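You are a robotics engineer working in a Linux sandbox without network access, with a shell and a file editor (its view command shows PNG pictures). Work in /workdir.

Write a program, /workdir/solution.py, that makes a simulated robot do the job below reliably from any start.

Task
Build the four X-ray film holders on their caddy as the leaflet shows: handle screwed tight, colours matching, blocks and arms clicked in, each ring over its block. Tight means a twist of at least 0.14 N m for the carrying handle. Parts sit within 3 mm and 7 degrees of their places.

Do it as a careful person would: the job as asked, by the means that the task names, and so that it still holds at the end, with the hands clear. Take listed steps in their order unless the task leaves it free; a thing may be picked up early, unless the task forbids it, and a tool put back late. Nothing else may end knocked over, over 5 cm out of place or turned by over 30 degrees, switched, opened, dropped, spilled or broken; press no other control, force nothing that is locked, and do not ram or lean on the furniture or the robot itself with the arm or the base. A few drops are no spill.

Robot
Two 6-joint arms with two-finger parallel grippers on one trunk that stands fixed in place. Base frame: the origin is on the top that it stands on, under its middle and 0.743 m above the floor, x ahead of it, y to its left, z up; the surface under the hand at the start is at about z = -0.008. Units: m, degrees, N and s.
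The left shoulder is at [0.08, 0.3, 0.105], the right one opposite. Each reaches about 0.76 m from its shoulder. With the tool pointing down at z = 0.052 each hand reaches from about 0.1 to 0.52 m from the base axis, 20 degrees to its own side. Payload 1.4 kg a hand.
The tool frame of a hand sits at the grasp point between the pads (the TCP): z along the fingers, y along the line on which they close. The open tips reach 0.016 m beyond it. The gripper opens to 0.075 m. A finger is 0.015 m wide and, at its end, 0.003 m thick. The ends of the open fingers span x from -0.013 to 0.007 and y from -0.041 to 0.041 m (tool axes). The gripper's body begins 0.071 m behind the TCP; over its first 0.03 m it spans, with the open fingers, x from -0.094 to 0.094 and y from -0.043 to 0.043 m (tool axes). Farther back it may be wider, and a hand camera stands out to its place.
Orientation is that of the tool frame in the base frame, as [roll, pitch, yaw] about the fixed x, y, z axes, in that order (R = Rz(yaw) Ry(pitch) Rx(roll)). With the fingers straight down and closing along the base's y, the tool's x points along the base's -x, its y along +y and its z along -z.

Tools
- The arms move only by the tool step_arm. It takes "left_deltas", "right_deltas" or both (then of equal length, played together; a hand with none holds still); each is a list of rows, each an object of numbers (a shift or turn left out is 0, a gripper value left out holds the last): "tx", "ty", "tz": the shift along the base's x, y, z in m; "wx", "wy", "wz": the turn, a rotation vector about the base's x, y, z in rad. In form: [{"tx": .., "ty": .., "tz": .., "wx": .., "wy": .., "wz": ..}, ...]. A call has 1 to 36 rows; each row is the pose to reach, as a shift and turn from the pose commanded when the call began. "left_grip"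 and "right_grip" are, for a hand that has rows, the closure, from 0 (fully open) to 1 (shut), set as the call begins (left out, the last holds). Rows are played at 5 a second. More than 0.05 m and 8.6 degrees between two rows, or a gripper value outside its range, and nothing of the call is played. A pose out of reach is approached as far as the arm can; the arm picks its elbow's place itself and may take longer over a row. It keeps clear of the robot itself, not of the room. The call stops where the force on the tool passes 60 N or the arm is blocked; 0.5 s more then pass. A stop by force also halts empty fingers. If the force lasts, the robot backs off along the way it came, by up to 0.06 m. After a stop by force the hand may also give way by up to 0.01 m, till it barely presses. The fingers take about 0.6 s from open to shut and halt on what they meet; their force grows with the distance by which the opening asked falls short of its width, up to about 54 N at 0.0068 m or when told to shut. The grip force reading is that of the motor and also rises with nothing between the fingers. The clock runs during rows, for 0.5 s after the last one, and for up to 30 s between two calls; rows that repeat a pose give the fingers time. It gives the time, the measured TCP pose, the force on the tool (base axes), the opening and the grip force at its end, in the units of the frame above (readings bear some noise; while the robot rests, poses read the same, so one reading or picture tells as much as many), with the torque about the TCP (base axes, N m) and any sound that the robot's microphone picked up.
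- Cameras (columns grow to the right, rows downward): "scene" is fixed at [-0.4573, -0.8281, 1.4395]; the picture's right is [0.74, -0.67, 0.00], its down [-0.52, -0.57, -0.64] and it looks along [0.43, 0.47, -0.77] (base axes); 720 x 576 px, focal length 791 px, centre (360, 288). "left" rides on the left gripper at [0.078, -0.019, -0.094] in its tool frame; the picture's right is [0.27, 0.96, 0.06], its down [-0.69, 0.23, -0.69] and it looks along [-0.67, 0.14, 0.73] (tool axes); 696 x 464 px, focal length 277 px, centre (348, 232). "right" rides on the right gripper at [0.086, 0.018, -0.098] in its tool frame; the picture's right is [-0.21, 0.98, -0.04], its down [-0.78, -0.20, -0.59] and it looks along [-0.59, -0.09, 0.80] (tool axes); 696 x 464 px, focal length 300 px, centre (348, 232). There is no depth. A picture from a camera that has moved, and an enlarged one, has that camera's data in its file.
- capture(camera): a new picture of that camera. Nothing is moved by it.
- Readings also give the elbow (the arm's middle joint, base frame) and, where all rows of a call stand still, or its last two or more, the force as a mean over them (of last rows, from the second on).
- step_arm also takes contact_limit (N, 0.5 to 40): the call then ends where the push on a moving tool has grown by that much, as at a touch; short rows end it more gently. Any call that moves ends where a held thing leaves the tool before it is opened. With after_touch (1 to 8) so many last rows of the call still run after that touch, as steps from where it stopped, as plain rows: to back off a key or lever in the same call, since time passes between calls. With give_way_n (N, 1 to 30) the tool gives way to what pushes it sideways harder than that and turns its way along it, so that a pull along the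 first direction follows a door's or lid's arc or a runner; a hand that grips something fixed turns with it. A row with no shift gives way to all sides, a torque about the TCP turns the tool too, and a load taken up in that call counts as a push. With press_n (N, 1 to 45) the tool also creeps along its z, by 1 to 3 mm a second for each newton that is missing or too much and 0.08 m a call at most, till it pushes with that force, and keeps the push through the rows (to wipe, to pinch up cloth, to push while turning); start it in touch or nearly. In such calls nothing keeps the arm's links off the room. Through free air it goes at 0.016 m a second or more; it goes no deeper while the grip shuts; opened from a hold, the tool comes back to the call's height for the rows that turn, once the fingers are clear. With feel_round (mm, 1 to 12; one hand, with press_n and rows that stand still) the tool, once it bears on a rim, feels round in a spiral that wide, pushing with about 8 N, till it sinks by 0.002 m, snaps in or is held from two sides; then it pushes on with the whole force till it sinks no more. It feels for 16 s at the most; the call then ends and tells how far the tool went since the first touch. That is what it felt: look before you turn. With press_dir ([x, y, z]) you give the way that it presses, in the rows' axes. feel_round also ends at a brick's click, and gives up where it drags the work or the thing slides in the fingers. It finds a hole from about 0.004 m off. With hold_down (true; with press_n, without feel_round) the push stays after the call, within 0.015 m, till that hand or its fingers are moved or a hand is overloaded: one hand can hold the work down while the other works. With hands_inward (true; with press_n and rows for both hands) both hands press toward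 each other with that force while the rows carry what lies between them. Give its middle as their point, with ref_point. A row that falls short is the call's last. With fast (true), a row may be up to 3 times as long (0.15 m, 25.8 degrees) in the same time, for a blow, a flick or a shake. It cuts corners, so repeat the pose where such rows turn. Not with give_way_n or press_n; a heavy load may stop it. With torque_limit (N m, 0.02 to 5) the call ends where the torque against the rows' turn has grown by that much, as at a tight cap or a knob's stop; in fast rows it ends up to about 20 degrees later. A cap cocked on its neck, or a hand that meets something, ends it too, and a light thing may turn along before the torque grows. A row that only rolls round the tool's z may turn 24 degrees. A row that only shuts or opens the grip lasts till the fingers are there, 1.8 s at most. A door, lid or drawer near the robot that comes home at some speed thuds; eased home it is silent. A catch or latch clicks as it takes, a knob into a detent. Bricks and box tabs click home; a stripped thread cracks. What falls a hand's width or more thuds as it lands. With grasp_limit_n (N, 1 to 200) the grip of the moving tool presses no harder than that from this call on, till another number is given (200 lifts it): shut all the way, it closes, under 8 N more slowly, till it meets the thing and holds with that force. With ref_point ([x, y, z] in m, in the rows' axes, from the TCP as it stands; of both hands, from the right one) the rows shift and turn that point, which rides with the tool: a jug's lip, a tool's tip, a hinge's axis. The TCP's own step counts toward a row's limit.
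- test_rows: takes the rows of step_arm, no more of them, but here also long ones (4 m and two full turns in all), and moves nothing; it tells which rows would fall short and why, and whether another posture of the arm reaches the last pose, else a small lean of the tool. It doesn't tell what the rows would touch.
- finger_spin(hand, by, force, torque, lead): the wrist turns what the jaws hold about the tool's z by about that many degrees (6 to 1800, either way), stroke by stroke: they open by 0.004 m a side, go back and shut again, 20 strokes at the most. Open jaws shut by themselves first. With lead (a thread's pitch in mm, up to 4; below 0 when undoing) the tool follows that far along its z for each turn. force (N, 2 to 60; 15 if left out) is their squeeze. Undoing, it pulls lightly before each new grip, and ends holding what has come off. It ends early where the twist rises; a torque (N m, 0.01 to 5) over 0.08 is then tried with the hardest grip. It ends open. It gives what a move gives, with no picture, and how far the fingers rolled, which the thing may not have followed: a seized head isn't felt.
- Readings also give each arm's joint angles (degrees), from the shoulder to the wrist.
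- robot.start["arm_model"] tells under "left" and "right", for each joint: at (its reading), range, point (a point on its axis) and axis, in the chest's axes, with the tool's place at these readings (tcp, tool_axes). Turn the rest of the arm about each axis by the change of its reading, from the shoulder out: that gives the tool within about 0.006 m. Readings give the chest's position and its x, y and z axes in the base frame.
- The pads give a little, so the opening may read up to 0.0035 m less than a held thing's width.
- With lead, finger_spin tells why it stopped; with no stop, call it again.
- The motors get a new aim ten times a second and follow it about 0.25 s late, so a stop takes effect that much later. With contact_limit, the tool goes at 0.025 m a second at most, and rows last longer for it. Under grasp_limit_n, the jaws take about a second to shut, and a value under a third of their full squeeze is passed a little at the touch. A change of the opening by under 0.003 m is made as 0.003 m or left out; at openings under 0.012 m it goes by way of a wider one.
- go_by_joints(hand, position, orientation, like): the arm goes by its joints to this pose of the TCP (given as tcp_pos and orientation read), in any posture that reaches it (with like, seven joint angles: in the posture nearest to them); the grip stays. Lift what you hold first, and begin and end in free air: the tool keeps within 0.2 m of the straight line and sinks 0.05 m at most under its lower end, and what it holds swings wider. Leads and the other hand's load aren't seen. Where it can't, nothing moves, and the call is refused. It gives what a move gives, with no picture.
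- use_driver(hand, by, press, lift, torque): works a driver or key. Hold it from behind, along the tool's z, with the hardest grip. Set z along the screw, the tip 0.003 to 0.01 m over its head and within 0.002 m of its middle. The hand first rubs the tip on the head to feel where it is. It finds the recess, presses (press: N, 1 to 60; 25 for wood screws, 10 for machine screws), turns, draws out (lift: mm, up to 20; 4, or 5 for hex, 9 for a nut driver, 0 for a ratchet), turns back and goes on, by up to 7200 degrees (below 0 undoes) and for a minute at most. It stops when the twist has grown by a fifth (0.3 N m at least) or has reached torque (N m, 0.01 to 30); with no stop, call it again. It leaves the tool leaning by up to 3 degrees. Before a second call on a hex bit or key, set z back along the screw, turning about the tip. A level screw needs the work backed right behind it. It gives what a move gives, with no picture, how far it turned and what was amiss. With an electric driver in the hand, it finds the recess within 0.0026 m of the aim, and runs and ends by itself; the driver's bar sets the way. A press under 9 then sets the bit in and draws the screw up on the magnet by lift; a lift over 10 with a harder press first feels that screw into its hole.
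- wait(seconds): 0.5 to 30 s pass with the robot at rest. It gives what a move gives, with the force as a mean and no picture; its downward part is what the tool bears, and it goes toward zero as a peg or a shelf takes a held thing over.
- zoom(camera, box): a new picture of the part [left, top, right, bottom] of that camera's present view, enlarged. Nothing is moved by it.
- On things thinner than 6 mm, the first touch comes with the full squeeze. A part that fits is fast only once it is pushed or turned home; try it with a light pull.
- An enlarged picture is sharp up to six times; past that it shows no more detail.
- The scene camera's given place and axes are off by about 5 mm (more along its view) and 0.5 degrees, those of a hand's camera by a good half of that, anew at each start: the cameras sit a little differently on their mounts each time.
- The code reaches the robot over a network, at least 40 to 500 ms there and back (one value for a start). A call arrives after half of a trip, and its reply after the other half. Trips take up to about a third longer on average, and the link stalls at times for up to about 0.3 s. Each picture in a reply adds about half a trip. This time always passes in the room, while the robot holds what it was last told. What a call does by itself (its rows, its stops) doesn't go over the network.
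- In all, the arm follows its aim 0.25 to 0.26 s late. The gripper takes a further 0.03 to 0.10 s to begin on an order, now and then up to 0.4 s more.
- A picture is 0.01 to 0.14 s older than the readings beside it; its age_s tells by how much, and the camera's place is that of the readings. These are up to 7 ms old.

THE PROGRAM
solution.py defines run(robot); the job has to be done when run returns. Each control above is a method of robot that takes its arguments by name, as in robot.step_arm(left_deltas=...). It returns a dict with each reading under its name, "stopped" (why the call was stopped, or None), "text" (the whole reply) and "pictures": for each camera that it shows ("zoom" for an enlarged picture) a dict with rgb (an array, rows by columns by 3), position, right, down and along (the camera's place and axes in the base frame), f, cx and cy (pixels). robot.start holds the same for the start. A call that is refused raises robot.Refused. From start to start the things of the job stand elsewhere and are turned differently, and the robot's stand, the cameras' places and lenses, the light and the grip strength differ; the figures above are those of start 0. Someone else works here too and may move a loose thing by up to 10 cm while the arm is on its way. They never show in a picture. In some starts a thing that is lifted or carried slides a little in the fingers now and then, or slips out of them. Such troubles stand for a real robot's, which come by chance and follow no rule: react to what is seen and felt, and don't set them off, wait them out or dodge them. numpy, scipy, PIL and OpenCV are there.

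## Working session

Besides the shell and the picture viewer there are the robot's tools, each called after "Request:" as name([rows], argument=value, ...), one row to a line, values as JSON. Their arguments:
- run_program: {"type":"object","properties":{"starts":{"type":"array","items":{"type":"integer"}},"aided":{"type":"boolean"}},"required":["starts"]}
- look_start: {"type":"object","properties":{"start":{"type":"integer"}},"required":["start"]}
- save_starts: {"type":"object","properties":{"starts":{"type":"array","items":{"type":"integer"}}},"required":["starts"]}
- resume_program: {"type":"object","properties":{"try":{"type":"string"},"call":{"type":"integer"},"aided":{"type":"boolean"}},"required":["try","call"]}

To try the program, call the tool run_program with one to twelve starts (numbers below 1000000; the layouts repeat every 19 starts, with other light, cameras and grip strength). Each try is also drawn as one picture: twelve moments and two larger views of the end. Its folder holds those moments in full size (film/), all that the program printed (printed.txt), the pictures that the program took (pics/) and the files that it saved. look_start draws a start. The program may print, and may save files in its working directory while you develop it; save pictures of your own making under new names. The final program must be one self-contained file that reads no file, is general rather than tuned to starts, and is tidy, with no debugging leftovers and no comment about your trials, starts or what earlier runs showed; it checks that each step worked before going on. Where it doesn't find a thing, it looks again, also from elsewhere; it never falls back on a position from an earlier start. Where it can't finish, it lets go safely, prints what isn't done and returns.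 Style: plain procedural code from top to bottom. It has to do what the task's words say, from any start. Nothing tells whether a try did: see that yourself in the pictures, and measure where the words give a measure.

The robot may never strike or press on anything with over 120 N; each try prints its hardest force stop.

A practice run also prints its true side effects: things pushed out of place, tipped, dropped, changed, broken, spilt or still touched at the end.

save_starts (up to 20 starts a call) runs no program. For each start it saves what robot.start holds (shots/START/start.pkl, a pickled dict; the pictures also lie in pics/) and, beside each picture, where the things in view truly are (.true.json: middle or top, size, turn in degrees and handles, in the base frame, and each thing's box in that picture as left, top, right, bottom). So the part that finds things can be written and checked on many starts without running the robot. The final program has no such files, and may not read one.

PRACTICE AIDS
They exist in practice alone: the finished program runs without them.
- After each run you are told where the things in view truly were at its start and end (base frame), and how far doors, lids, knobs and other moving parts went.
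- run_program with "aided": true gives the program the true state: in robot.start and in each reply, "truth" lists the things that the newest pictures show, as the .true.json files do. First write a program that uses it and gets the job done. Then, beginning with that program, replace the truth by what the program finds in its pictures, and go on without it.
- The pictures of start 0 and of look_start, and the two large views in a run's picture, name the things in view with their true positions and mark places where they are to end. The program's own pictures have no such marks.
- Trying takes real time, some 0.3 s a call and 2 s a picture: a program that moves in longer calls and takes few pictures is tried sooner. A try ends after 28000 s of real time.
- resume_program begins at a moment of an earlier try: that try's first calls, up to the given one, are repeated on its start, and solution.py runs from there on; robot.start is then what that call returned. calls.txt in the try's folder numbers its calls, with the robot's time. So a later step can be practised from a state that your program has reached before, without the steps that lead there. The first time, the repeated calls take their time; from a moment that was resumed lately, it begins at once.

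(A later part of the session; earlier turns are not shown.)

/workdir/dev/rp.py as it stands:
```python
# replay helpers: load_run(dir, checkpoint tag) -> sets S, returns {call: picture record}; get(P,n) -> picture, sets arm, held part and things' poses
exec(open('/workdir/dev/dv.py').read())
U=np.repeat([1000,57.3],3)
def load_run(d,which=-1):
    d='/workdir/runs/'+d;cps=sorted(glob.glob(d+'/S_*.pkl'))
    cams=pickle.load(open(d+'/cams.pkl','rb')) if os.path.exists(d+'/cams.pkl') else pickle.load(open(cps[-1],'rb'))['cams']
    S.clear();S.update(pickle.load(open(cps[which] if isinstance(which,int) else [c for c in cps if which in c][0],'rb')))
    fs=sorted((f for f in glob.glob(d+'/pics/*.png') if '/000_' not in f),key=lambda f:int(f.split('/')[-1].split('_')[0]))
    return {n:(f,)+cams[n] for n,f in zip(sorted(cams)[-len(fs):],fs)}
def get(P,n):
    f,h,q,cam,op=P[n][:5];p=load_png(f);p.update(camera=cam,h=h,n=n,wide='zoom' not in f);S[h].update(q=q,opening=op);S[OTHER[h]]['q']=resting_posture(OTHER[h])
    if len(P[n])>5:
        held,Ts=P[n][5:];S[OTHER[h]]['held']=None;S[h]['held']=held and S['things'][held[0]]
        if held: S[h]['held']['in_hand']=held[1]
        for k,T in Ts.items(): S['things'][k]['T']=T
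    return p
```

```bash
cd /workdir/dev; cat src/88_check.py src/90_steps.py src/92_screw.py src/95_main.py
```

```text
# ---------------------------------------------------------------- close looks

def settled(part, T):
    """A pose moved onto the floor, where it misses it by no more than a picture can tell."""
    hover = hover_of(part["body"], T)
    return raised(T, -hover) if hover < 3 * MM else T


def look_again(hand, part):
    """The pose of a loose part, from a close look at where it was."""
    was, body = part["T"], part["body"]
    part.update(T=None, last=place(was, body["middle"]))
    close = photograph(hand, place(was, body["points"]), 14 * MM)
    views = [(close, screens_for(hand))]
    T, score, _ = best_fit(views, body, [was], 6 * MM)
    if score < 0.85:
        starts = [T, *nudged(was, DICE.normal(size=(12, 6)) * np.repeat([4 * MM, 5 * DEG], 3))]
        if part["colour"]:
            mask = unexplained(close, part["colour"])
            for contour in sorted(patches(mask), key=len)[-2:]:
                if sight_line(close, contour.mean(0))[2] < -0.3:
                    starts += list(guesses(close, mask, contour, part, part["turns"], 4)[0])
        T, score, _ = best_fit(views, body, starts, 7 * MM)
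    if score < 0.55:
        raise Setback("the %s is not where it was" % part["name"])
    part["T"] = settled(part, T)
    return T


def mounted_parts():
    return [t for t in S["things"].values() if t.get("mounted")]


def work_body():
    """The caddy with all that is mounted on it, as one body."""
    names = [part["name"] for part in mounted_parts()]
    if S.get("work", {}).get("names") != names:
        solids = [(tone, place(seat_on_caddy(part["kind"], part["colour"]), points))
                  for part in mounted_parts() if part["kind"] != "ring" for tone, points in part["solids"]]
        S["work"] = dict(shape(caddy_solids() + solids, S["scale"]), names=names)
    return S["work"]


def find_work(hand, pictures):
    """Corrects the place of the caddy, and of all on it, to what the hand's camera sees from here."""
    caddy, body = S["things"]["caddy"], work_body()
    screens = screens_for(hand, ["caddy"] + body["names"])
    views = [(picture, screens) for picture in pictures]
    height = S["things"]["board"]["T"][2, 3] + CADDY_THICK * S["scale"] * MM
    level = pose([*caddy["T"][:2, 3], height]) @ turn(Z, np.arctan2(caddy["T"][1, 0], caddy["T"][0, 0]))
    T, share, _ = fit(views, body, level, 3 * MM, [2 * MM, 2 * MM, 0.5 * MM, 0.1 * DEG, 0.1 * DEG, DEG])
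    print("   work", offset(T, level) * U6, "%.2f" % share)
    caddy["lost"] = share < 0.6
    if caddy["lost"]:
        raise Setback("the caddy is not where it was")
    caddy["T"] = T
    for part in mounted_parts():
        part["T"] = seat_of(part)


def search_work():
    """Looks for the caddy from well above."""
    caddy, body = S["things"]["caddy"], work_body()
    keep_above(0.16)
    try:
        for hand in HANDS * 2:
            if go_and_see(hand, caddy["T"][:3, 3], (0.28, 0.38), (45, 90)):
                wide = photograph(hand)
                views = [(wide, screens_for(hand, ["caddy"] + body["names"]))]
                T, share, _ = max((fit(views, body, guess, 8 * MM, [0.03] * 3 + [0.2] * 3)
                                   for guess in (caddy["T"], search_caddy(wide, caddy["T"], 0.11, 30 * DEG))), key=lambda f: f[1])
                if share > 0.65:
                    caddy["T"] = T
                    return find_work(hand, [photograph(hand, place(T, body["points"]), 5 * MM)])
    finally:
        keep_above(None)


def find_stand(hand, pictures, name):
    stand = S["things"][name]
    screens = screens_for(hand, [name])
    T, share, _ = fit([(picture, screens) for picture in pictures], stand["body"], stand["T"], 3 * MM,
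                      [2 * MM, 2 * MM, 0.7 * MM, 0.1 * DEG, 0.1 * DEG, 0.3 * DEG])
    print("   stand", offset(T, stand["T"]) * U6, "%.2f" % share)
    return (T if share > 0.5 else stand["T"]) @ stand["quarter"]


def find_in_hand(hand, part, picture):
    """Corrects how a part lies in the fingers, between which it may have slid and turned."""
    T, body = held_pose(hand), part["body"]
    views = [(picture, screens_for(hand, [part["name"]]))]
    for count in (2, 40, 60):
        slides = DICE.normal(size=(count, 6)) * [5 * MM, 0, 6 * MM, 0, DEG * count / 5, 0]
        starts = [T, *(tool_pose(hand) @ nudged(pose(), slides) @ part["in_hand"])]
        T, score, _ = best_fit(views, body, starts, 5 * MM, [4 * MM] * 3 + [5 * DEG] * 3, 0.5)
        share = likeness(views, body, T, 0.25)
        if share > 0.85:
            break
    print("   hand", offset(inv(tool_pose(hand)) @ T, part["in_hand"]) * U6, "%.2f %.2f" % (score, share), count)
    if share < 0.5:
        raise Setback("the %s is not seen in the fingers" % part["name"])
    part["in_hand"] = inv(tool_pose(hand)) @ T


def take_aim(hand, part, stand, part_too=True):
    """The pose that a held part has to reach, from pictures that show both it and its seat or stand."""
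    seat = S["things"][stand]["T"] if stand else seat_of(part)
    points = np.r_[place(tool_pose(hand) @ part["in_hand"], part["body"]["points"]), [seat[:3, 3]]]
    pictures = [photograph(hand, points, 14 * MM), photograph(hand)]
    if part_too:
        find_in_hand(hand, part, pictures[0])
    if stand:
        seat = find_stand(hand, pictures, stand)
        overlay(pictures[0], [(part["body"], tool_pose(hand) @ part["in_hand"]), (S["things"][stand]["body"], seat @ inv(S["things"][stand]["quarter"]))], screens_for(hand, list(S["things"])), part["name"])
        return seat
    find_work(hand, pictures)
    overlay(pictures[0], [(part["body"], tool_pose(hand) @ part["in_hand"]), (work_body(), S["things"]["caddy"]["T"])], screens_for(hand, list(S["things"])), part["name"])
    return seat_of(part)


# ---------------------------------------------------------------- handling the parts

def held_pose(hand):
    return tool_pose(hand) @ S[hand]["held"]["in_hand"]


def check_grip(hand):
    part = S[hand]["held"]
    if not -4.5 * MM < S[hand]["opening"] - part["width"] < 2.5 * MM:
        raise Setback("the %s is not in the fingers as it should be" % part["name"])


def check_room(hand, T, opening, part):
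    if clearance(hand, reach(hand, T)[None], tool_balls(hand, opening), in_the_way(hand, [part["name"]]))[0] < -1.5 * MM:
        raise Setback("there is no room for the hand at the %s" % part["name"])


def take_hold(hand, part, grasp, width):
    take_turn(hand)
    planned = part["T"] @ grasp
    backs, ups = np.array([(25, 20), (15, 24), (30, 10), (0, 24)]).T * MM
    q, room = postures(hand, pose(np.outer(ups, way_out(planned))) @ planned @ pose(np.outer(backs, -Z)))
    gaps = clearance(hand, np.nan_to_num(q), tool_balls(hand, width + 2 * SPARE), in_the_way(hand))
    travel(hand, q[np.argmax(np.minimum(gaps, TRAVEL_GAP) + (room > DEG))], width + 2 * SPARE)
    seen = look_again(hand, part)
    T = seen @ grasp
    print("   seen", offset(T, planned) * U6, 'open %.1f %.1f' % (S[hand]["opening"] * 1000, (width + 2 * SPARE) * 1000))
    if norm(offset(T, planned) * [1, 1, 1, 0.05, 0.05, 0.05]) > 9 * MM:
        raise Setback("the %s lies otherwise than it did" % part["name"])
    check_room(hand, part["T"] @ grasp, width + 2 * SPARE, part)
    out = way_out(T)
    line_up(hand, pose(14 * MM * out) @ T, 8 * MM * Z, 1.2 * MM)
    for _ in range(3):
        left = (tool_pose(hand) - T)[:3, 3] @ out
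        if left > 0.7 * MM:
            shift(hand, -left * out)
            print("   down", offset(tool_pose(hand), T) * U6)
    set_jaws(hand, 0)
    print("   shut", offset(tool_pose(hand), T) * U6, 'open %.1f %.1f' % (S[hand]["opening"] * 1000, width * 1000))
    slide = offset(inv(tool_pose(hand)) @ T, pose()) * [1, 0, 1, 0, 1, 0]
    part.update(T=None, width=width, in_hand=nudged(pose(), slide) @ inv(grasp))
    S[hand]["held"] = part
    check_grip(hand)


def carry_over(hand, T, height):
    """Carries the held part to a height above a pose."""
    travel(hand, reach(hand, raised(T, height) @ inv(S[hand]["held"]["in_hand"])))
    check_grip(hand)


def let_go(hand, rise):
    """Opens the fingers a little and lifts them clear."""
    part = S[hand]["held"]
    play(hand, [S[hand]["q"]] * 2)
    part["T"], S[hand]["held"] = held_pose(hand), None
    set_jaws(hand, part["width"] + 2 * SPARE)
    back_off(hand, moving_balls(hand), rise)


def put_down(hand, part, release, rest):
    carry_over(hand, release, HOVER)
    find_in_hand(hand, part, photograph(hand, place(held_pose(hand), part["body"]["points"]), 14 * MM))
    line_up(hand, raised(release, 6 * MM) @ inv(part["in_hand"]), 8 * MM * Z, 3 * MM)
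    shift(hand, (release[2, 3] - held_pose(hand)[2, 3]) * Z)
    print("   put", offset(held_pose(hand), release) * U6)
    let_go(hand, HOVER)
    part["T"] = rest


def height_over(hand, seat):
    nose = nose_of(S[hand]["held"])
    return place(held_pose(hand), nose)[2] - place(seat, nose)[2]


def insert(hand, part, stand=""):
    """Lowers a held part into its seat or into a stand. Returns the pose at which it is home."""
    entry, nose, bias = entry_of(part), nose_of(part), np.zeros(6)
    seat = S["things"][stand]["T"] @ S["things"][stand]["quarter"] if stand else seat_of(part)
    for aside in np.array([(0, 0, 0), (0, 0, 0), (1.5, 0, 0), (-1.5, 0, 0), (0, 1.5, 0), (0, -1.5, 0)]) * MM:
        carry_over(hand, seat, entry + HOVER)
        seat = take_aim(hand, part, stand)
        check_room(hand, seat @ inv(part["in_hand"]), part["width"] + 2 * SPARE, part)
        for _ in range(3):
            over = pose(aside + (entry + 4 * MM) * Z) @ seat
            line_up(hand, over @ inv(part["in_hand"]), place(part["in_hand"], nose), 0.6 * MM, bias)
            # This low, the handle's foot mirrors the caddy and a block merges with its pocket.
            seat = take_aim(hand, part, stand, part["kind"] in ("arm", "ring"))
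            miss = place(held_pose(hand), nose) - place(seat, nose) - aside
            print("   miss", miss * 1000, offset(held_pose(hand), seat)[3:] / DEG)
            if norm(miss[:2]) < 0.9 * MM:
                break
        shift(hand, -(miss[2] - entry + min(entry, 12 * MM) + 3 * MM) * Z, 2 * MM)
        print("   in", offset(held_pose(hand), seat) * U6, S["reply"][hand + "_wrist_force"])
        if height_over(hand, seat) < entry - 2 * MM:
            return seat
        shift(hand, (entry + HOVER - place(forward(hand, commanded(hand)) @ part["in_hand"] - seat, nose)[2]) * Z, 5 * MM)
    raise Setback("the %s did not go in" % part["name"])


def lower_home(hand, seat):
    """Slides a part that has entered its seat on down, with a light push at the end."""
    for _ in range(3):
        if height_over(hand, seat) > 1.5 * MM and S["reply"][hand + "_wrist_force"][2] < 12:
            shift(hand, -(height_over(hand, seat) + 2 * MM) * Z)
            print("   low", offset(held_pose(hand), seat) * U6, S["reply"][hand + "_wrist_force"])


def press_with_tips(part):
    """Presses a block or an arm home with the shut fingers. Tells whether it clicked."""
    hand, pressing, edge = plan_press(part)
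    take_turn(hand)
    travel(hand, reach(hand, raised(part["T"] @ pressing, HOVER)), 1e-4)
    find_work(hand, [photograph(hand)])
    line_up(hand, raised(seat_of(part) @ pressing, 8 * MM), edge, 1.2 * MM)
    S["clicked"] = False
    shift(hand, -12 * MM * Z, 2 * MM)
    print("   tips", offset(tool_pose(hand), seat_of(part) @ pressing) * U6, S["reply"][hand + "_wrist_force"])
    clicked = press_home(hand, edge)
    back_off(hand, moving_balls(hand), HOVER)
    return clicked


# ---------------------------------------------------------------- screwing

STROKE_STEP = 7.5 * DEG
TIGHT = 0.14


def round_stud(T, angles):
    stud = pose(S["things"]["caddy"]["T"][:3, 3])
    return stud @ turn(Z, angles) @ inv(stud) @ T


def free_arc(hand, T, sense, opening):
    """The postures through which the tool can swing round the stud from a pose, in one sense."""
    q, room = postures(hand, round_stud(T, sense * STROKE_STEP * np.arange(33)))
    gaps = clearance(hand, np.nan_to_num(q), tool_balls(hand, opening), in_the_way(hand, ["handle"]))
    return q[:1 + ((room > 3 * DEG) & (gaps > 6 * MM))[1:].cumprod().sum()]


def led(hand, q, force):
    """Commands that take the arm along postures against its friction while it pushes down."""
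    lead = DEAD_BAND * np.clip(np.diff(q, axis=0) / (0.3 * DEG), -1, 1)
    return q[1:] + lead + [strain(hand, posture, force, np.zeros(3)) for posture in q[1:]]


def screw_tight(hand, part):
    """Turns the handle on stroke by stroke, until the pads slip on its knob with more than the twist asked for."""
    T, wide = tool_pose(hand), part["width"] + 16 * MM
    twists, turned = [], 0.0
    for stroke in range(30):
        set_jaws(hand, 0, grasp_limit_n=36 if turned < 1500 * DEG else 200)
        check_grip(hand)
        q = free_arc(hand, T, -1, wide)
        for piece in np.array_split(np.arange(1, len(q)), len(q) // 8 + 1) if len(q) > 1 else ():
            if not play(hand, led(hand, q[piece[0] - 1:piece[-1] + 1], 5 if stroke < 3 else 2)):
                q = q[:effort(q, S[hand]["q"]).argmin() + 1]
                break
            twists.append(S["reply"][hand + "_torque"][2])
            turned += len(piece) * STROKE_STEP
            if len(twists) > 4 and min(twists[-2:]) > max(np.median(twists[:8]), 0.06) + TIGHT + 0.03:
                print("   tight", round(turned / DEG), np.median(twists[:8]), twists[-5:])
                play(hand, [S[hand]["q"]] * 2, grasp_limit_n=200)
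                return
        set_jaws(hand, wide)
        T = pose(place(on_caddy(0, 0, KNOB), 1.5 * MM * Z), forward(hand, q[-1])[:3, :3]) @ pose(-KNOB_PINCH * MM)
        q = free_arc(hand, T, 1, wide)
        if len(q) < 3 or turned > 2600 * DEG:
            break
        play(hand, led(hand, q, 0))
        T = forward(hand, q[-1])
        if abs(T[2, 3] - tool_pose(hand)[2, 3]) > 2 * MM:
            shift(hand, (T[2, 3] - tool_pose(hand)[2, 3]) * Z)
    print("   loose", turned / DEG, twists)
    set_jaws(hand, wide, grasp_limit_n=200)
    raise Setback("the handle did not get tight")


# ---------------------------------------------------------------- the job

def search_for(part):
    """Looks for a part, first round where it last was and then all over the table."""
    spots, views = table_spots(0.03), []
    last = part.get("last", S["things"]["board"]["T"][:3, 3])
    interest = 0.02 + np.exp(-(norm((spots - last)[:, :2]) / 0.12) ** 2)
    keep_above(0.145 if part["kind"] == "handle" else 0.05)
    try:
        for look in range(16):
            survey(nearer_hand(last) if look % 8 < 4 else OTHER[nearer_hand(last)], spots, interest, 1, views, look > 0)
            if part["kind"] == "handle" and look % 2:
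                near = [spot for spot in table_spots(0.005) if norm((spot - last)[:2]) < 0.15 + 0.02 * look]
                find_handle(views[-4:], np.array(near), [pose()] if look < 3 else [*part["lying"], *spun(part["lying"][1:2], 6)])
            if part["T"] is not None:
                return
    finally:
        keep_above(None)
    raise Setback("the %s was not found" % part["name"])


def in_its_seat(part, T):
    seat = seat_of(part)
    miss = place(T, nose_of(part)) - place(seat, nose_of(part))
    angle = norm(T[:3, 2] - seat[:3, 2]) if part["kind"] == "handle" else norm(offset(T, seat)[3:])
    return norm(miss[:2]) < 3.5 * MM and miss[2] < (7 if part["kind"] == "handle" else 3.5) * MM and angle < 10 * DEG


def mount(hand, part):
    """Puts a held part on its seat, makes it fast if that can be done as it is held, and lets go."""
    S["clicked"] = False
    seat = insert(hand, part)
    if part["kind"] == "handle":
        screw_tight(hand, part)
    else:
        lower_home(hand, seat)
    if part["kind"] == "block":
        press_home(hand, 3 * MM * Z)
    if part["kind"] == "arm":
        press_home(hand, 3 * MM * Z, (8, 13))
    part["fast"] = S["clicked"] or part["kind"] in ("handle", "ring")
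    let_go(hand, entry_of(part) + HOVER)
    part["T"] = seat_of(part)
    if part["kind"] in ("arm", "ring"):
        look_again(hand, part)
        print("   seat", offset(part["T"], seat_of(part)) * U6)


def move_on(part):
    """Makes the next move of a part toward its seat."""
    hand, grasp, width, stop = plan_move(part)
    print("  plan", hand, gdesc(part, grasp, width, stop))
    part["failures"].append((hand, grasp))
    take_hold(hand, part, grasp, width)
    shift(hand, (HOVER + entry_of(part) * (part["kind"] == "arm")) * Z, 6 * MM)
    check_grip(hand)
    if stop is None:
        mount(hand, part)
    elif stop["stand"]:
        S["things"][stop["stand"]]["quarter"] = inv(S["things"][stop["stand"]]["T"]) @ stop["release"]
        lower_home(hand, insert(hand, part, stop["stand"]))
        let_go(hand, entry_of(part) + HOVER)
        part["T"] = stop["rest"]
    else:
        put_down(hand, part, stop["release"], stop["rest"])
    part["failures"].pop()


def free_hands():
    """After a setback: puts down what a hand still holds, notes what it has lost, and lifts it clear."""
    for hand in HANDS:
        part = S[hand]["held"]
        if part and 2 * MM < S[hand]["opening"] and S["reply"][hand + "_grasp_force"] > 10:
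            try:
                part["width"] = S[hand]["opening"] + MM
                if in_its_seat(part, held_pose(hand)):
                    part["fast"] = S["clicked"] and part["kind"] != "handle"
                    let_go(hand, HOVER)
                else:
                    back_off(hand, moving_balls(hand), HOVER)
                    put_down(hand, part, *plan_release(hand, part))
            except Setback as setback:
                print(setback)
        if S[hand]["held"]:
            S[hand]["held"] = None
            part.update(T=None, last=tool_pose(hand)[:3, 3])
        if S[hand]["opening"] > 2 * MM and S["reply"][hand + "_grasp_force"] > 10:
            set_jaws(hand, S[hand]["opening"] + 2 * SPARE)
        back_off(hand, moving_balls(hand))


def fit_part(part):
    """Brings a part to its seat and makes it fast. Tells whether that worked."""
    presses = 0
    for _ in range(20):
        checkpoint(part["name"])
        try:
            if S["things"]["caddy"]["lost"]:
                search_work()
            if part["T"] is None:
                search_for(part)
            if not in_its_seat(part, part["T"]) or presses == 2 and not part["fast"]:
                presses = 0
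                move_on(part)
            elif part["fast"] or part["kind"] == "ring":
                part.update(mounted=True, T=seat_of(part))
                return True
            elif part["kind"] == "handle":
                hand, grasp, width, _ = plan_move(part)
                take_hold(hand, part, grasp, width)
                screw_tight(hand, part)
                let_go(hand, HOVER)
                part.update(fast=True, T=seat_of(part))
            else:
                part["fast"] = press_with_tips(part)
                presses += 1
        except Setback as setback:
            print("SETBACK", setback)
            free_hands()
    return False


def build():
    for name in ORDER:
        print(name)
        if not S["things"][name]["mounted"] and not fit_part(S["things"][name]):
            raise Setback("the %s could not be fitted" % name)


def run(robot):
    set_up(robot)
    try:
        take_stock()
        build()
    except Setback as setback:
        print("Not done:", setback)
    for hand in HANDS:
        park(hand)
```

```bash
cd /workdir/dev; cat d_common.py d_full.py d_tail.py; cat mk; cat bench_syn.py; cat why.py; cat sb; cat lg; cat rec
```

```text
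# ---- dev only
import pickle,time,builtins,sys,os,traceback
_out=open('log.txt','w');_t0=time.time();U6=np.repeat([1000,57.3],3);np.set_printoptions(precision=2,suppress=True,linewidth=220)
def print(*a): builtins.print('%4.0f %4.0f %3d'%(time.time()-_t0,S.get('reply',{}).get('clock',0),S.get('calls',0)),*a,file=_out,flush=True)
_prep=prepared
def prepared(shot,cam):
    p=_prep(shot,cam);p['rgb']=shot['rgb'];p['n']=S.get('calls',0);return p
def overlay(pic,items,screens,tag):
    im=pic['rgb'][:,:,::-1].copy()
    for k,(body,T) in enumerate(items):
        i,o,c=outline(pic,body,T,screens+[(b,t,0.0) for j,(b,t) in enumerate(items) if j!=k],700)
        for u in project(pic,place(T,body['at'][i]))[0]: cv2.circle(im,(int(u[0]*8),int(u[1]*8)),7,(255,0,255),-1,cv2.LINE_AA,3)
    t='%d %s'%(pic['n'],tag);cv2.putText(im,t,(4,18),0,0.6,(0,0,0),3,cv2.LINE_AA);cv2.putText(im,t,(4,18),0,0.6,(0,255,255),1,cv2.LINE_AA)
    os.makedirs('ov',exist_ok=True);cv2.imwrite('ov/%04d.jpg'%pic['n'],im)
class Counted:
    def __init__(s,r): s.r=r;s.start=r.start;s.Refused=r.Refused
    def __getattr__(s,n):
        def f(**k):
            S['calls']=S.get('calls',0)+1;r=getattr(s.r,n)(**k)
            if n=='step_arm':
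                h='left' if 'left_deltas' in k else 'right';row=k[h+'_deltas'][-1]
                cmd=inverse(h,S[h]['base']@inv(S[h]['nominal base'])@nudged(pose_as_read(h,S[h]['command']),list(row.values())))
                _rec.append((S['calls'],h,cmd,read_joints(h,r),np.r_[r[h+'_wrist_force'],r[h+'_torque']],r[h+'_opening'],k.get(h+'_grip'),r[h+'_grasp_force']));pickle.dump(_rec,open('rec.pkl','wb'))
                extra={a:b for a,b in r.items() if not a.startswith(('left','right','chest','clock','text','pictures','truth')) and b}
                if extra: print('   !!',str(extra)[:110])
                if 'out of reach' in r['text']: print('   !!',r['text'].split('the arm can:')[1][:110])
                open('texts.txt','a').write('== %d\n%s\n'%(S['calls'],r['text']))
            if n=='go_by_joints': print('   sync',k['hand'])
            if n in('capture','zoom'):
                if r.get('heard'): print('   !! heard in picture call',r['heard'])
                h=k['camera'];S.setdefault('cams',{})[S['calls']]=(h,S[h]['q'],lens(h)['camera'],S[h]['opening']);_cams[S['calls']]=S['cams'][S['calls']]+(S[h]['held'] and (S[h]['held']['name'],S[h]['held']['in_hand']),{n:t['T'] for n,t in S['things'].items()});pickle.dump(_cams,open('cams.pkl','wb'))
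            return r
        return f
def checkpoint(tag):
    pickle.dump({k:v for k,v in S.items() if k!='robot'},open('S_%04d_%s.pkl'%(S['calls'],tag.replace(' ','_')),'wb'))
_bf=best_fit
def best_fit(views,body,starts,*a,**k):
    r=_bf(views,body,starts,*a,**k);n=[t['name'] for t in S['things'].values() if t['body'] is body]
    if len(a)<3: print('  fit',n,'%.2f %.2f'%r[1:],r[0][:3,3]*1000,'up',r[0][2,:3]);overlay(views[0][0],[(body,r[0])],views[0][1],'%s %.2f %.2f'%(n,r[1],r[2]))
    return r
_cal=calibrate
def calibrate(*a):
    r=_cal(*a);print('  cal',len(a[0]),r[0][:3,3]*1000,'%.4f %.1f'%r[1:]);return r
def compare(st):
    import json
    tr={t['name']:t for c in ('scene','left','right') for t in json.load(open(f'/workdir/shots/{st}/pics/000_{c}.true.json'))['things']}
    c=tr['holder caddy'];s=tr['film holder work board']['size'][0]/.8;G=pose(c['centre'][:2]+[c['foot_top_z'][0]+.015*s])@turn(Z,(c['yaw']+90)*DEG)@inv(S['things']['caddy']['T'])
    print('scale',s,S['scale'])
    for n,t in tr.items():
        k=n.replace('aiming ','').replace('bite ','').replace('carrying ','');p=S['things'].get(k)
        if p and 'kind' in p: print(k,None if p['T'] is None else ((place(G@p['T'],p['body']['middle'])-t['centre'])*1000,round(np.arccos(p['T'][2,2])/DEG),t['tilt']))
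_rec=[];_cams={}
def resume(robot,f):
    import glob
    S.update(pickle.load(open(glob.glob('/workdir/runs/'+f)[0],'rb')));S['robot']=Counted(robot);S.setdefault('clicked',False)
    keep={n:dict(t) for n,t in S['things'].items()};make_parts()
    for n,t in S['things'].items():
        for k in ('mounted','in_hand','width','last','fast'):
            if k in keep[n]: t[k]=keep[n][k]
    for h in HANDS:
        if S[h]['held']: S[h]['held']=S['things'][S[h]['held']['name']]
def gdesc(p,G,w,stop):
    to=seat_of(p) if stop is None else stop['release'];L=lambda T:-np.arcsin((T@G)[2,0])/DEG
    return 'w%.0f lean %+.0f>%+.0f %s [%.1f %.1f|%.1f %.1f]'%(w/S['scale']*1000,L(p['T']),L(to),'SEAT' if stop is None else stop['stand'] or 'tbl(%d,%d,t%d)'%(*to[:2,3]*100,norm(offset(to,stop['rest'])[3:])/DEG+.5),*S['dev'][:4])
def main(robot):
    _real_run(Counted(robot))
_real_run=run
_ts=take_stock
def take_stock():
    _ts();checkpoint('stock');print('missing',[p['name'] for p in missing_parts()])
_fh=free_hands;_sb=[]
def free_hands():
    _sb.append((S['reply']['clock'],len(mounted_parts())))
    same=[t for t,n in _sb if n==_sb[-1][1]]
    if len(same)>7 or same[-1]-same[0]>450: raise RuntimeError('dev stop')
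    _fh()
_run=globals().get('main') or run
def run(robot):
    try: _run(robot)
    except Exception: print(traceback.format_exc(limit=-3));builtins.print('CRASH')
#!/bin/sh
cd /workdir/dev; if [ -n "$1" ]; then cat src/*.py d_common.py $1 d_tail.py > ../solution.py; else cat src/*.py > ../solution.py; fi; python3 -m py_compile ../solution.py
# synthetic planner bench: bench_syn.py seed0 seed1
exec(open('/workdir/dev/rp.py').read())
def world(seed):
    rng=np.random.default_rng(seed);st=[n for n in range(19) if n!=5][seed%18]
    load_run('024_start0','stock')
    tr={t['name']:t for c in ('scene','left','right') for t in json.load(open(f'/workdir/shots/{st}/pics/000_{c}.true.json'))['things']}
    c=tr['holder caddy'];s=S['scale']=tr['film holder work board']['size'][0]/.8
    S['things']['caddy'].update(T=pose(c['centre'][:2]+[c['foot_top_z'][0]+.015*s])@turn(Z,(c['yaw']+90)*DEG),body=shape(caddy_solids(),s))
    global fit
    f=fit;fit=lambda v,b,T,r,d,g:(g@pose(rng.uniform(-.02,.02)*Y),1,0);lay_out_board([]);fit=f
    for n in ORDER: S['things'][n]['T']=None
    make_parts()
    for n,t in tr.items():
        p=S['things'].get(n.replace('aiming ','').replace('bite ','').replace('carrying ',''))
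        if not p or 'kind' not in p: continue
        b=body_balls(p['body']);L=p['lying']
        L=[R for R in L if abs(R[2,1])>.9] if p['kind']=='arm' else [R for R in L if R[2,2]<.9] if p['name']=='blue block' else [pose()] if p['kind']=='handle' or rng.random()<.8 else L
        for k in range(500):
            T=on_floor(p,np.array([t['centre'][:2]+[0]])+rng.normal(size=3)*[1,1,0]*(.005+k*1e-4),(turn(Z,rng.uniform(0,7))@L[rng.integers(len(L))])[None])[0]
            T=raised(T,max(0,(floor_under(place(T,p['body']['points']))-place(T,p['body']['points'])[:,2]).max()))
            if gaps_to(standing(['table','board']),place(T,b[:,:3])[None],b[:,3])[0]>.004: break
        p['T']=T
    return st
if __name__=='__main__' and sys.argv[1].isdigit():
  for seed in range(int(sys.argv[1]),int(sys.argv[2])):
    st=world(seed);out=[];t0=time.time()
    for n in ORDER:
        p=S['things'][n];k=0;worst=0
        while p['T'] is not None and k<6:
            try: h,G,w,stop=plan_move(p)
            except Setback as e: out.append('[%s (%d,%d)]'%(str(e)[:44],*p['T'][:2,3]*100));break
            k+=1
            if stop is None: break
            p['T']=stop['rest']
        p['T']=seat_of(p);out.append(str(k))
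        if p['kind'] in('arm','block'):
            try: plan_press(p)
            except Setback: out.append('[press]')
    print(seed,st,'%.0fs'%(time.time()-t0),' '.join(out),flush=True)
# why.py RUN TAG PART : which constraints rule out the grasps of a part where it lies
exec(open('rp.py').read())
load_run(sys.argv[1],sys.argv[2]);make_parts();p=S['things'][sys.argv[3]];np.set_printoptions(precision=1)
print(p['T'][:3]*[100,100,100,1000])
for h in HANDS:
    G,W=p['grasps'][:2];T=p['T']@G;q,room=postures(h,T);ok=(room>-2*DEG)&(T[:,2,2]<0)&(np.abs(T[:,2,1])<.65)
    print(h,ok.sum())
    rows=[]
    for g in np.flatnonzero(ok):
        b=tool_balls(h,W[g]+2*SPARE);tips=b[:,2]>-.016
        obs={n:[(t['body'],t['T'])] for n,t in S['things'].items() if t['T'] is not None};obs['other']=arm_bulk(OTHER[h],resting_posture(OTHER[h]));obs['self']=[]
        gs={n:clearance(h,q[g][None],b,o)[0]*1000 for n,o in obs.items()};n=min(gs,key=lambda n:(gs[n],n!='self'))
        r2=postures(h,pose(HOVER*way_out(T[g]))@T[g])[1]
        rows.append((gs[n],'w%.0f lean %.0f room %.0f %.0f gap %s %.1f'%(W[g]*1000,-np.arcsin(T[g,2,0])/DEG,room[g]/DEG,r2/DEG,n,gs[n]),q[g]/DEG))
    for r in sorted(rows,key=lambda r:-r[0])[:int(sys.argv[4])]: print('  ',r[1],r[2])
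#!/bin/sh
# setbacks of runs
for d in /workdir/runs/$1*; do echo "# $(basename $d) $(tail -n1 $d/log.txt | cut -c1-14)"; grep -E 'SETBACK|!!|tight|loose|missing \[.+\]|Error|Not done|^ *[0-9]+ +[0-9]+ +[0-9]+ (the|no|there) ' $d/log.txt | grep -v "{'heard': 'snap'}" | sed -E 's/^ *[0-9]+ +[0-9]+ +//; s/SETBACK /S:/; s/the //g' | tr -s ' ' | cut -c1-90 | awk '{c=$1;$1="";if($0==p){printf ",%s",c}else{printf "\n%s @%s",$0,c};p=$0}END{print ""}' | tail -n +2; done
#!/bin/sh
# lg RUN [from to] : compact log ; with range: full detail
f=/workdir/runs/$1/log.txt
if [ -n "$2" ]; then cut -c6-200 $f | tr -s ' ' | awk -v a=$2 -v b=$3 '$2>=a && $2<=b' | cut -d' ' -f3- ; else cut -c6-170 $f | grep -v -E ' (line|work|hand|down|seen|fit|cal|push|shut|miss|low|stand|put) [\[0-9]' | grep -v "heard': 'snap" | tr -s ' '; fi
#!/usr/bin/env python3
import pickle,numpy as np,sys
np.set_printoptions(precision=2,suppress=True,linewidth=200)
for r in pickle.load(open('/workdir/runs/%s/rec.pkl'%sys.argv[1],'rb')):
    if int(sys.argv[2])<=r[0]<=int(sys.argv[3]): print(r[0],' '.join(str(r[4]).split()),r[5],r[7])
```

```bash
cd /workdir/dev; cat sub.py rp.py; ls ../runs/024_start1 | grep -v pkl; grep -h -E 'tight|loose' ../runs/02[234]*/log.txt; tail -n 5 ../runs/024_start1/printed.txt
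```

```text
def sub(f,a,b):
    f='/workdir/dev/'+f;s=open(f).read();assert s.count(a)==1,(f,s.count(a),a);open(f,'w').write(s.replace(a,b))
def cut(f,a,b,new):
    f='/workdir/dev/'+f;s=open(f).read();i=s.index(a);j=s.index(b,i) if b else len(s);open(f,'w').write(s[:i]+new+s[j:])
# replay helpers: load_run(dir, checkpoint tag) -> sets S, returns {call: picture record}; get(P,n) -> picture, sets arm, held part and things' poses
exec(open('/workdir/dev/dv.py').read())
U=np.repeat([1000,57.3],3)
def load_run(d,which=-1):
    d='/workdir/runs/'+d;cps=sorted(glob.glob(d+'/S_*.pkl'))
    cams=pickle.load(open(d+'/cams.pkl','rb')) if os.path.exists(d+'/cams.pkl') else pickle.load(open(cps[-1],'rb'))['cams']
    S.clear();S.update(pickle.load(open(cps[which] if isinstance(which,int) else [c for c in cps if which in c][0],'rb')))
    fs=sorted((f for f in glob.glob(d+'/pics/*.png') if '/000_' not in f),key=lambda f:int(f.split('/')[-1].split('_')[0]))
    return {n:(f,)+cams[n] for n,f in zip(sorted(cams)[-len(fs):],fs)}
def get(P,n):
    f,h,q,cam,op=P[n][:5];p=load_png(f);p.update(camera=cam,h=h,n=n,wide='zoom' not in f);S[h].update(q=q,opening=op);S[OTHER[h]]['q']=resting_posture(OTHER[h])
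    if len(P[n])>5:
        held,Ts=P[n][5:];S[OTHER[h]]['held']=None;S[h]['held']=held and S['things'][held[0]]
        if held: S[h]['held']['in_hand']=held[1]
        for k,T in Ts.items(): S['things'][k]['T']=T
    return p
calls.txt
film
film.png
log.txt
ov
pics
printed.txt
solution.py
texts.txt
 402  325 172    tight 1680.0000000000014 [0.04, 0.08, 0.08, 0.1, 0.0, 0.07, 0.05, 0.03, 0.09, 0.02, 0.07, 0.06, 0.08, 0.07, 0.08, 0.11, -0.02, 0.09, 0.1, 0.05, 0.06, 0.1, 0.05, 0.1, 0.08, 0.07, 0.07, 0.12, 0.05, 0.09, 0.08, 0.06, 0.14, 0.56, -0.01, 0.6, 0.49]
 376  325 146    tight 1275.0000000000005 [0.06, 0.05, 0.04, 0.07, 0.07, 0.03, 0.1, 0.09, 0.09, 0.08, 0.14, 0.1, 0.1, 0.09, 0.05, 0.07, 0.08, 0.1, 0.09, 0.1, 0.05, 0.1, 0.12, 0.4, 0.45]
 382  330 161    tight 1252.5000000000002 [0.13, 0.09, 0.08, 0.06, 0.08, 0.05, 0.08, 0.09, 0.09, 0.11, 0.1, 0.1, 0.12, 0.07, 0.1, 0.12, 0.11, 0.06, 0.1, 0.07, 0.07, 0.1, 0.1, 0.08, 0.09, 0.26, 0.51]
 475  364 168    tight 1695 0.07500000000000001 [0.09, 0.06, 0.14, 0.29, 0.46]
 518  410 218    tight 1673 0.065 [0.07, 0.18, 0.16, 0.52, 0.68]
 477  349 175    tight 1838 0.08 [0.1, 0.48, 0.04, 0.82, 0.79]
 443  367 189    tight 1613 0.06 [0.03, 0.1, -0.01, 0.24, 0.8]
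 476  380 191    tight 1410 0.095 [0.22, 0.41, 0.16, 0.42, 0.36]
 364  267 142    tight 1343 0.075 [0.07, 0.05, 0.08, 0.84, 0.78]
CRASH
```

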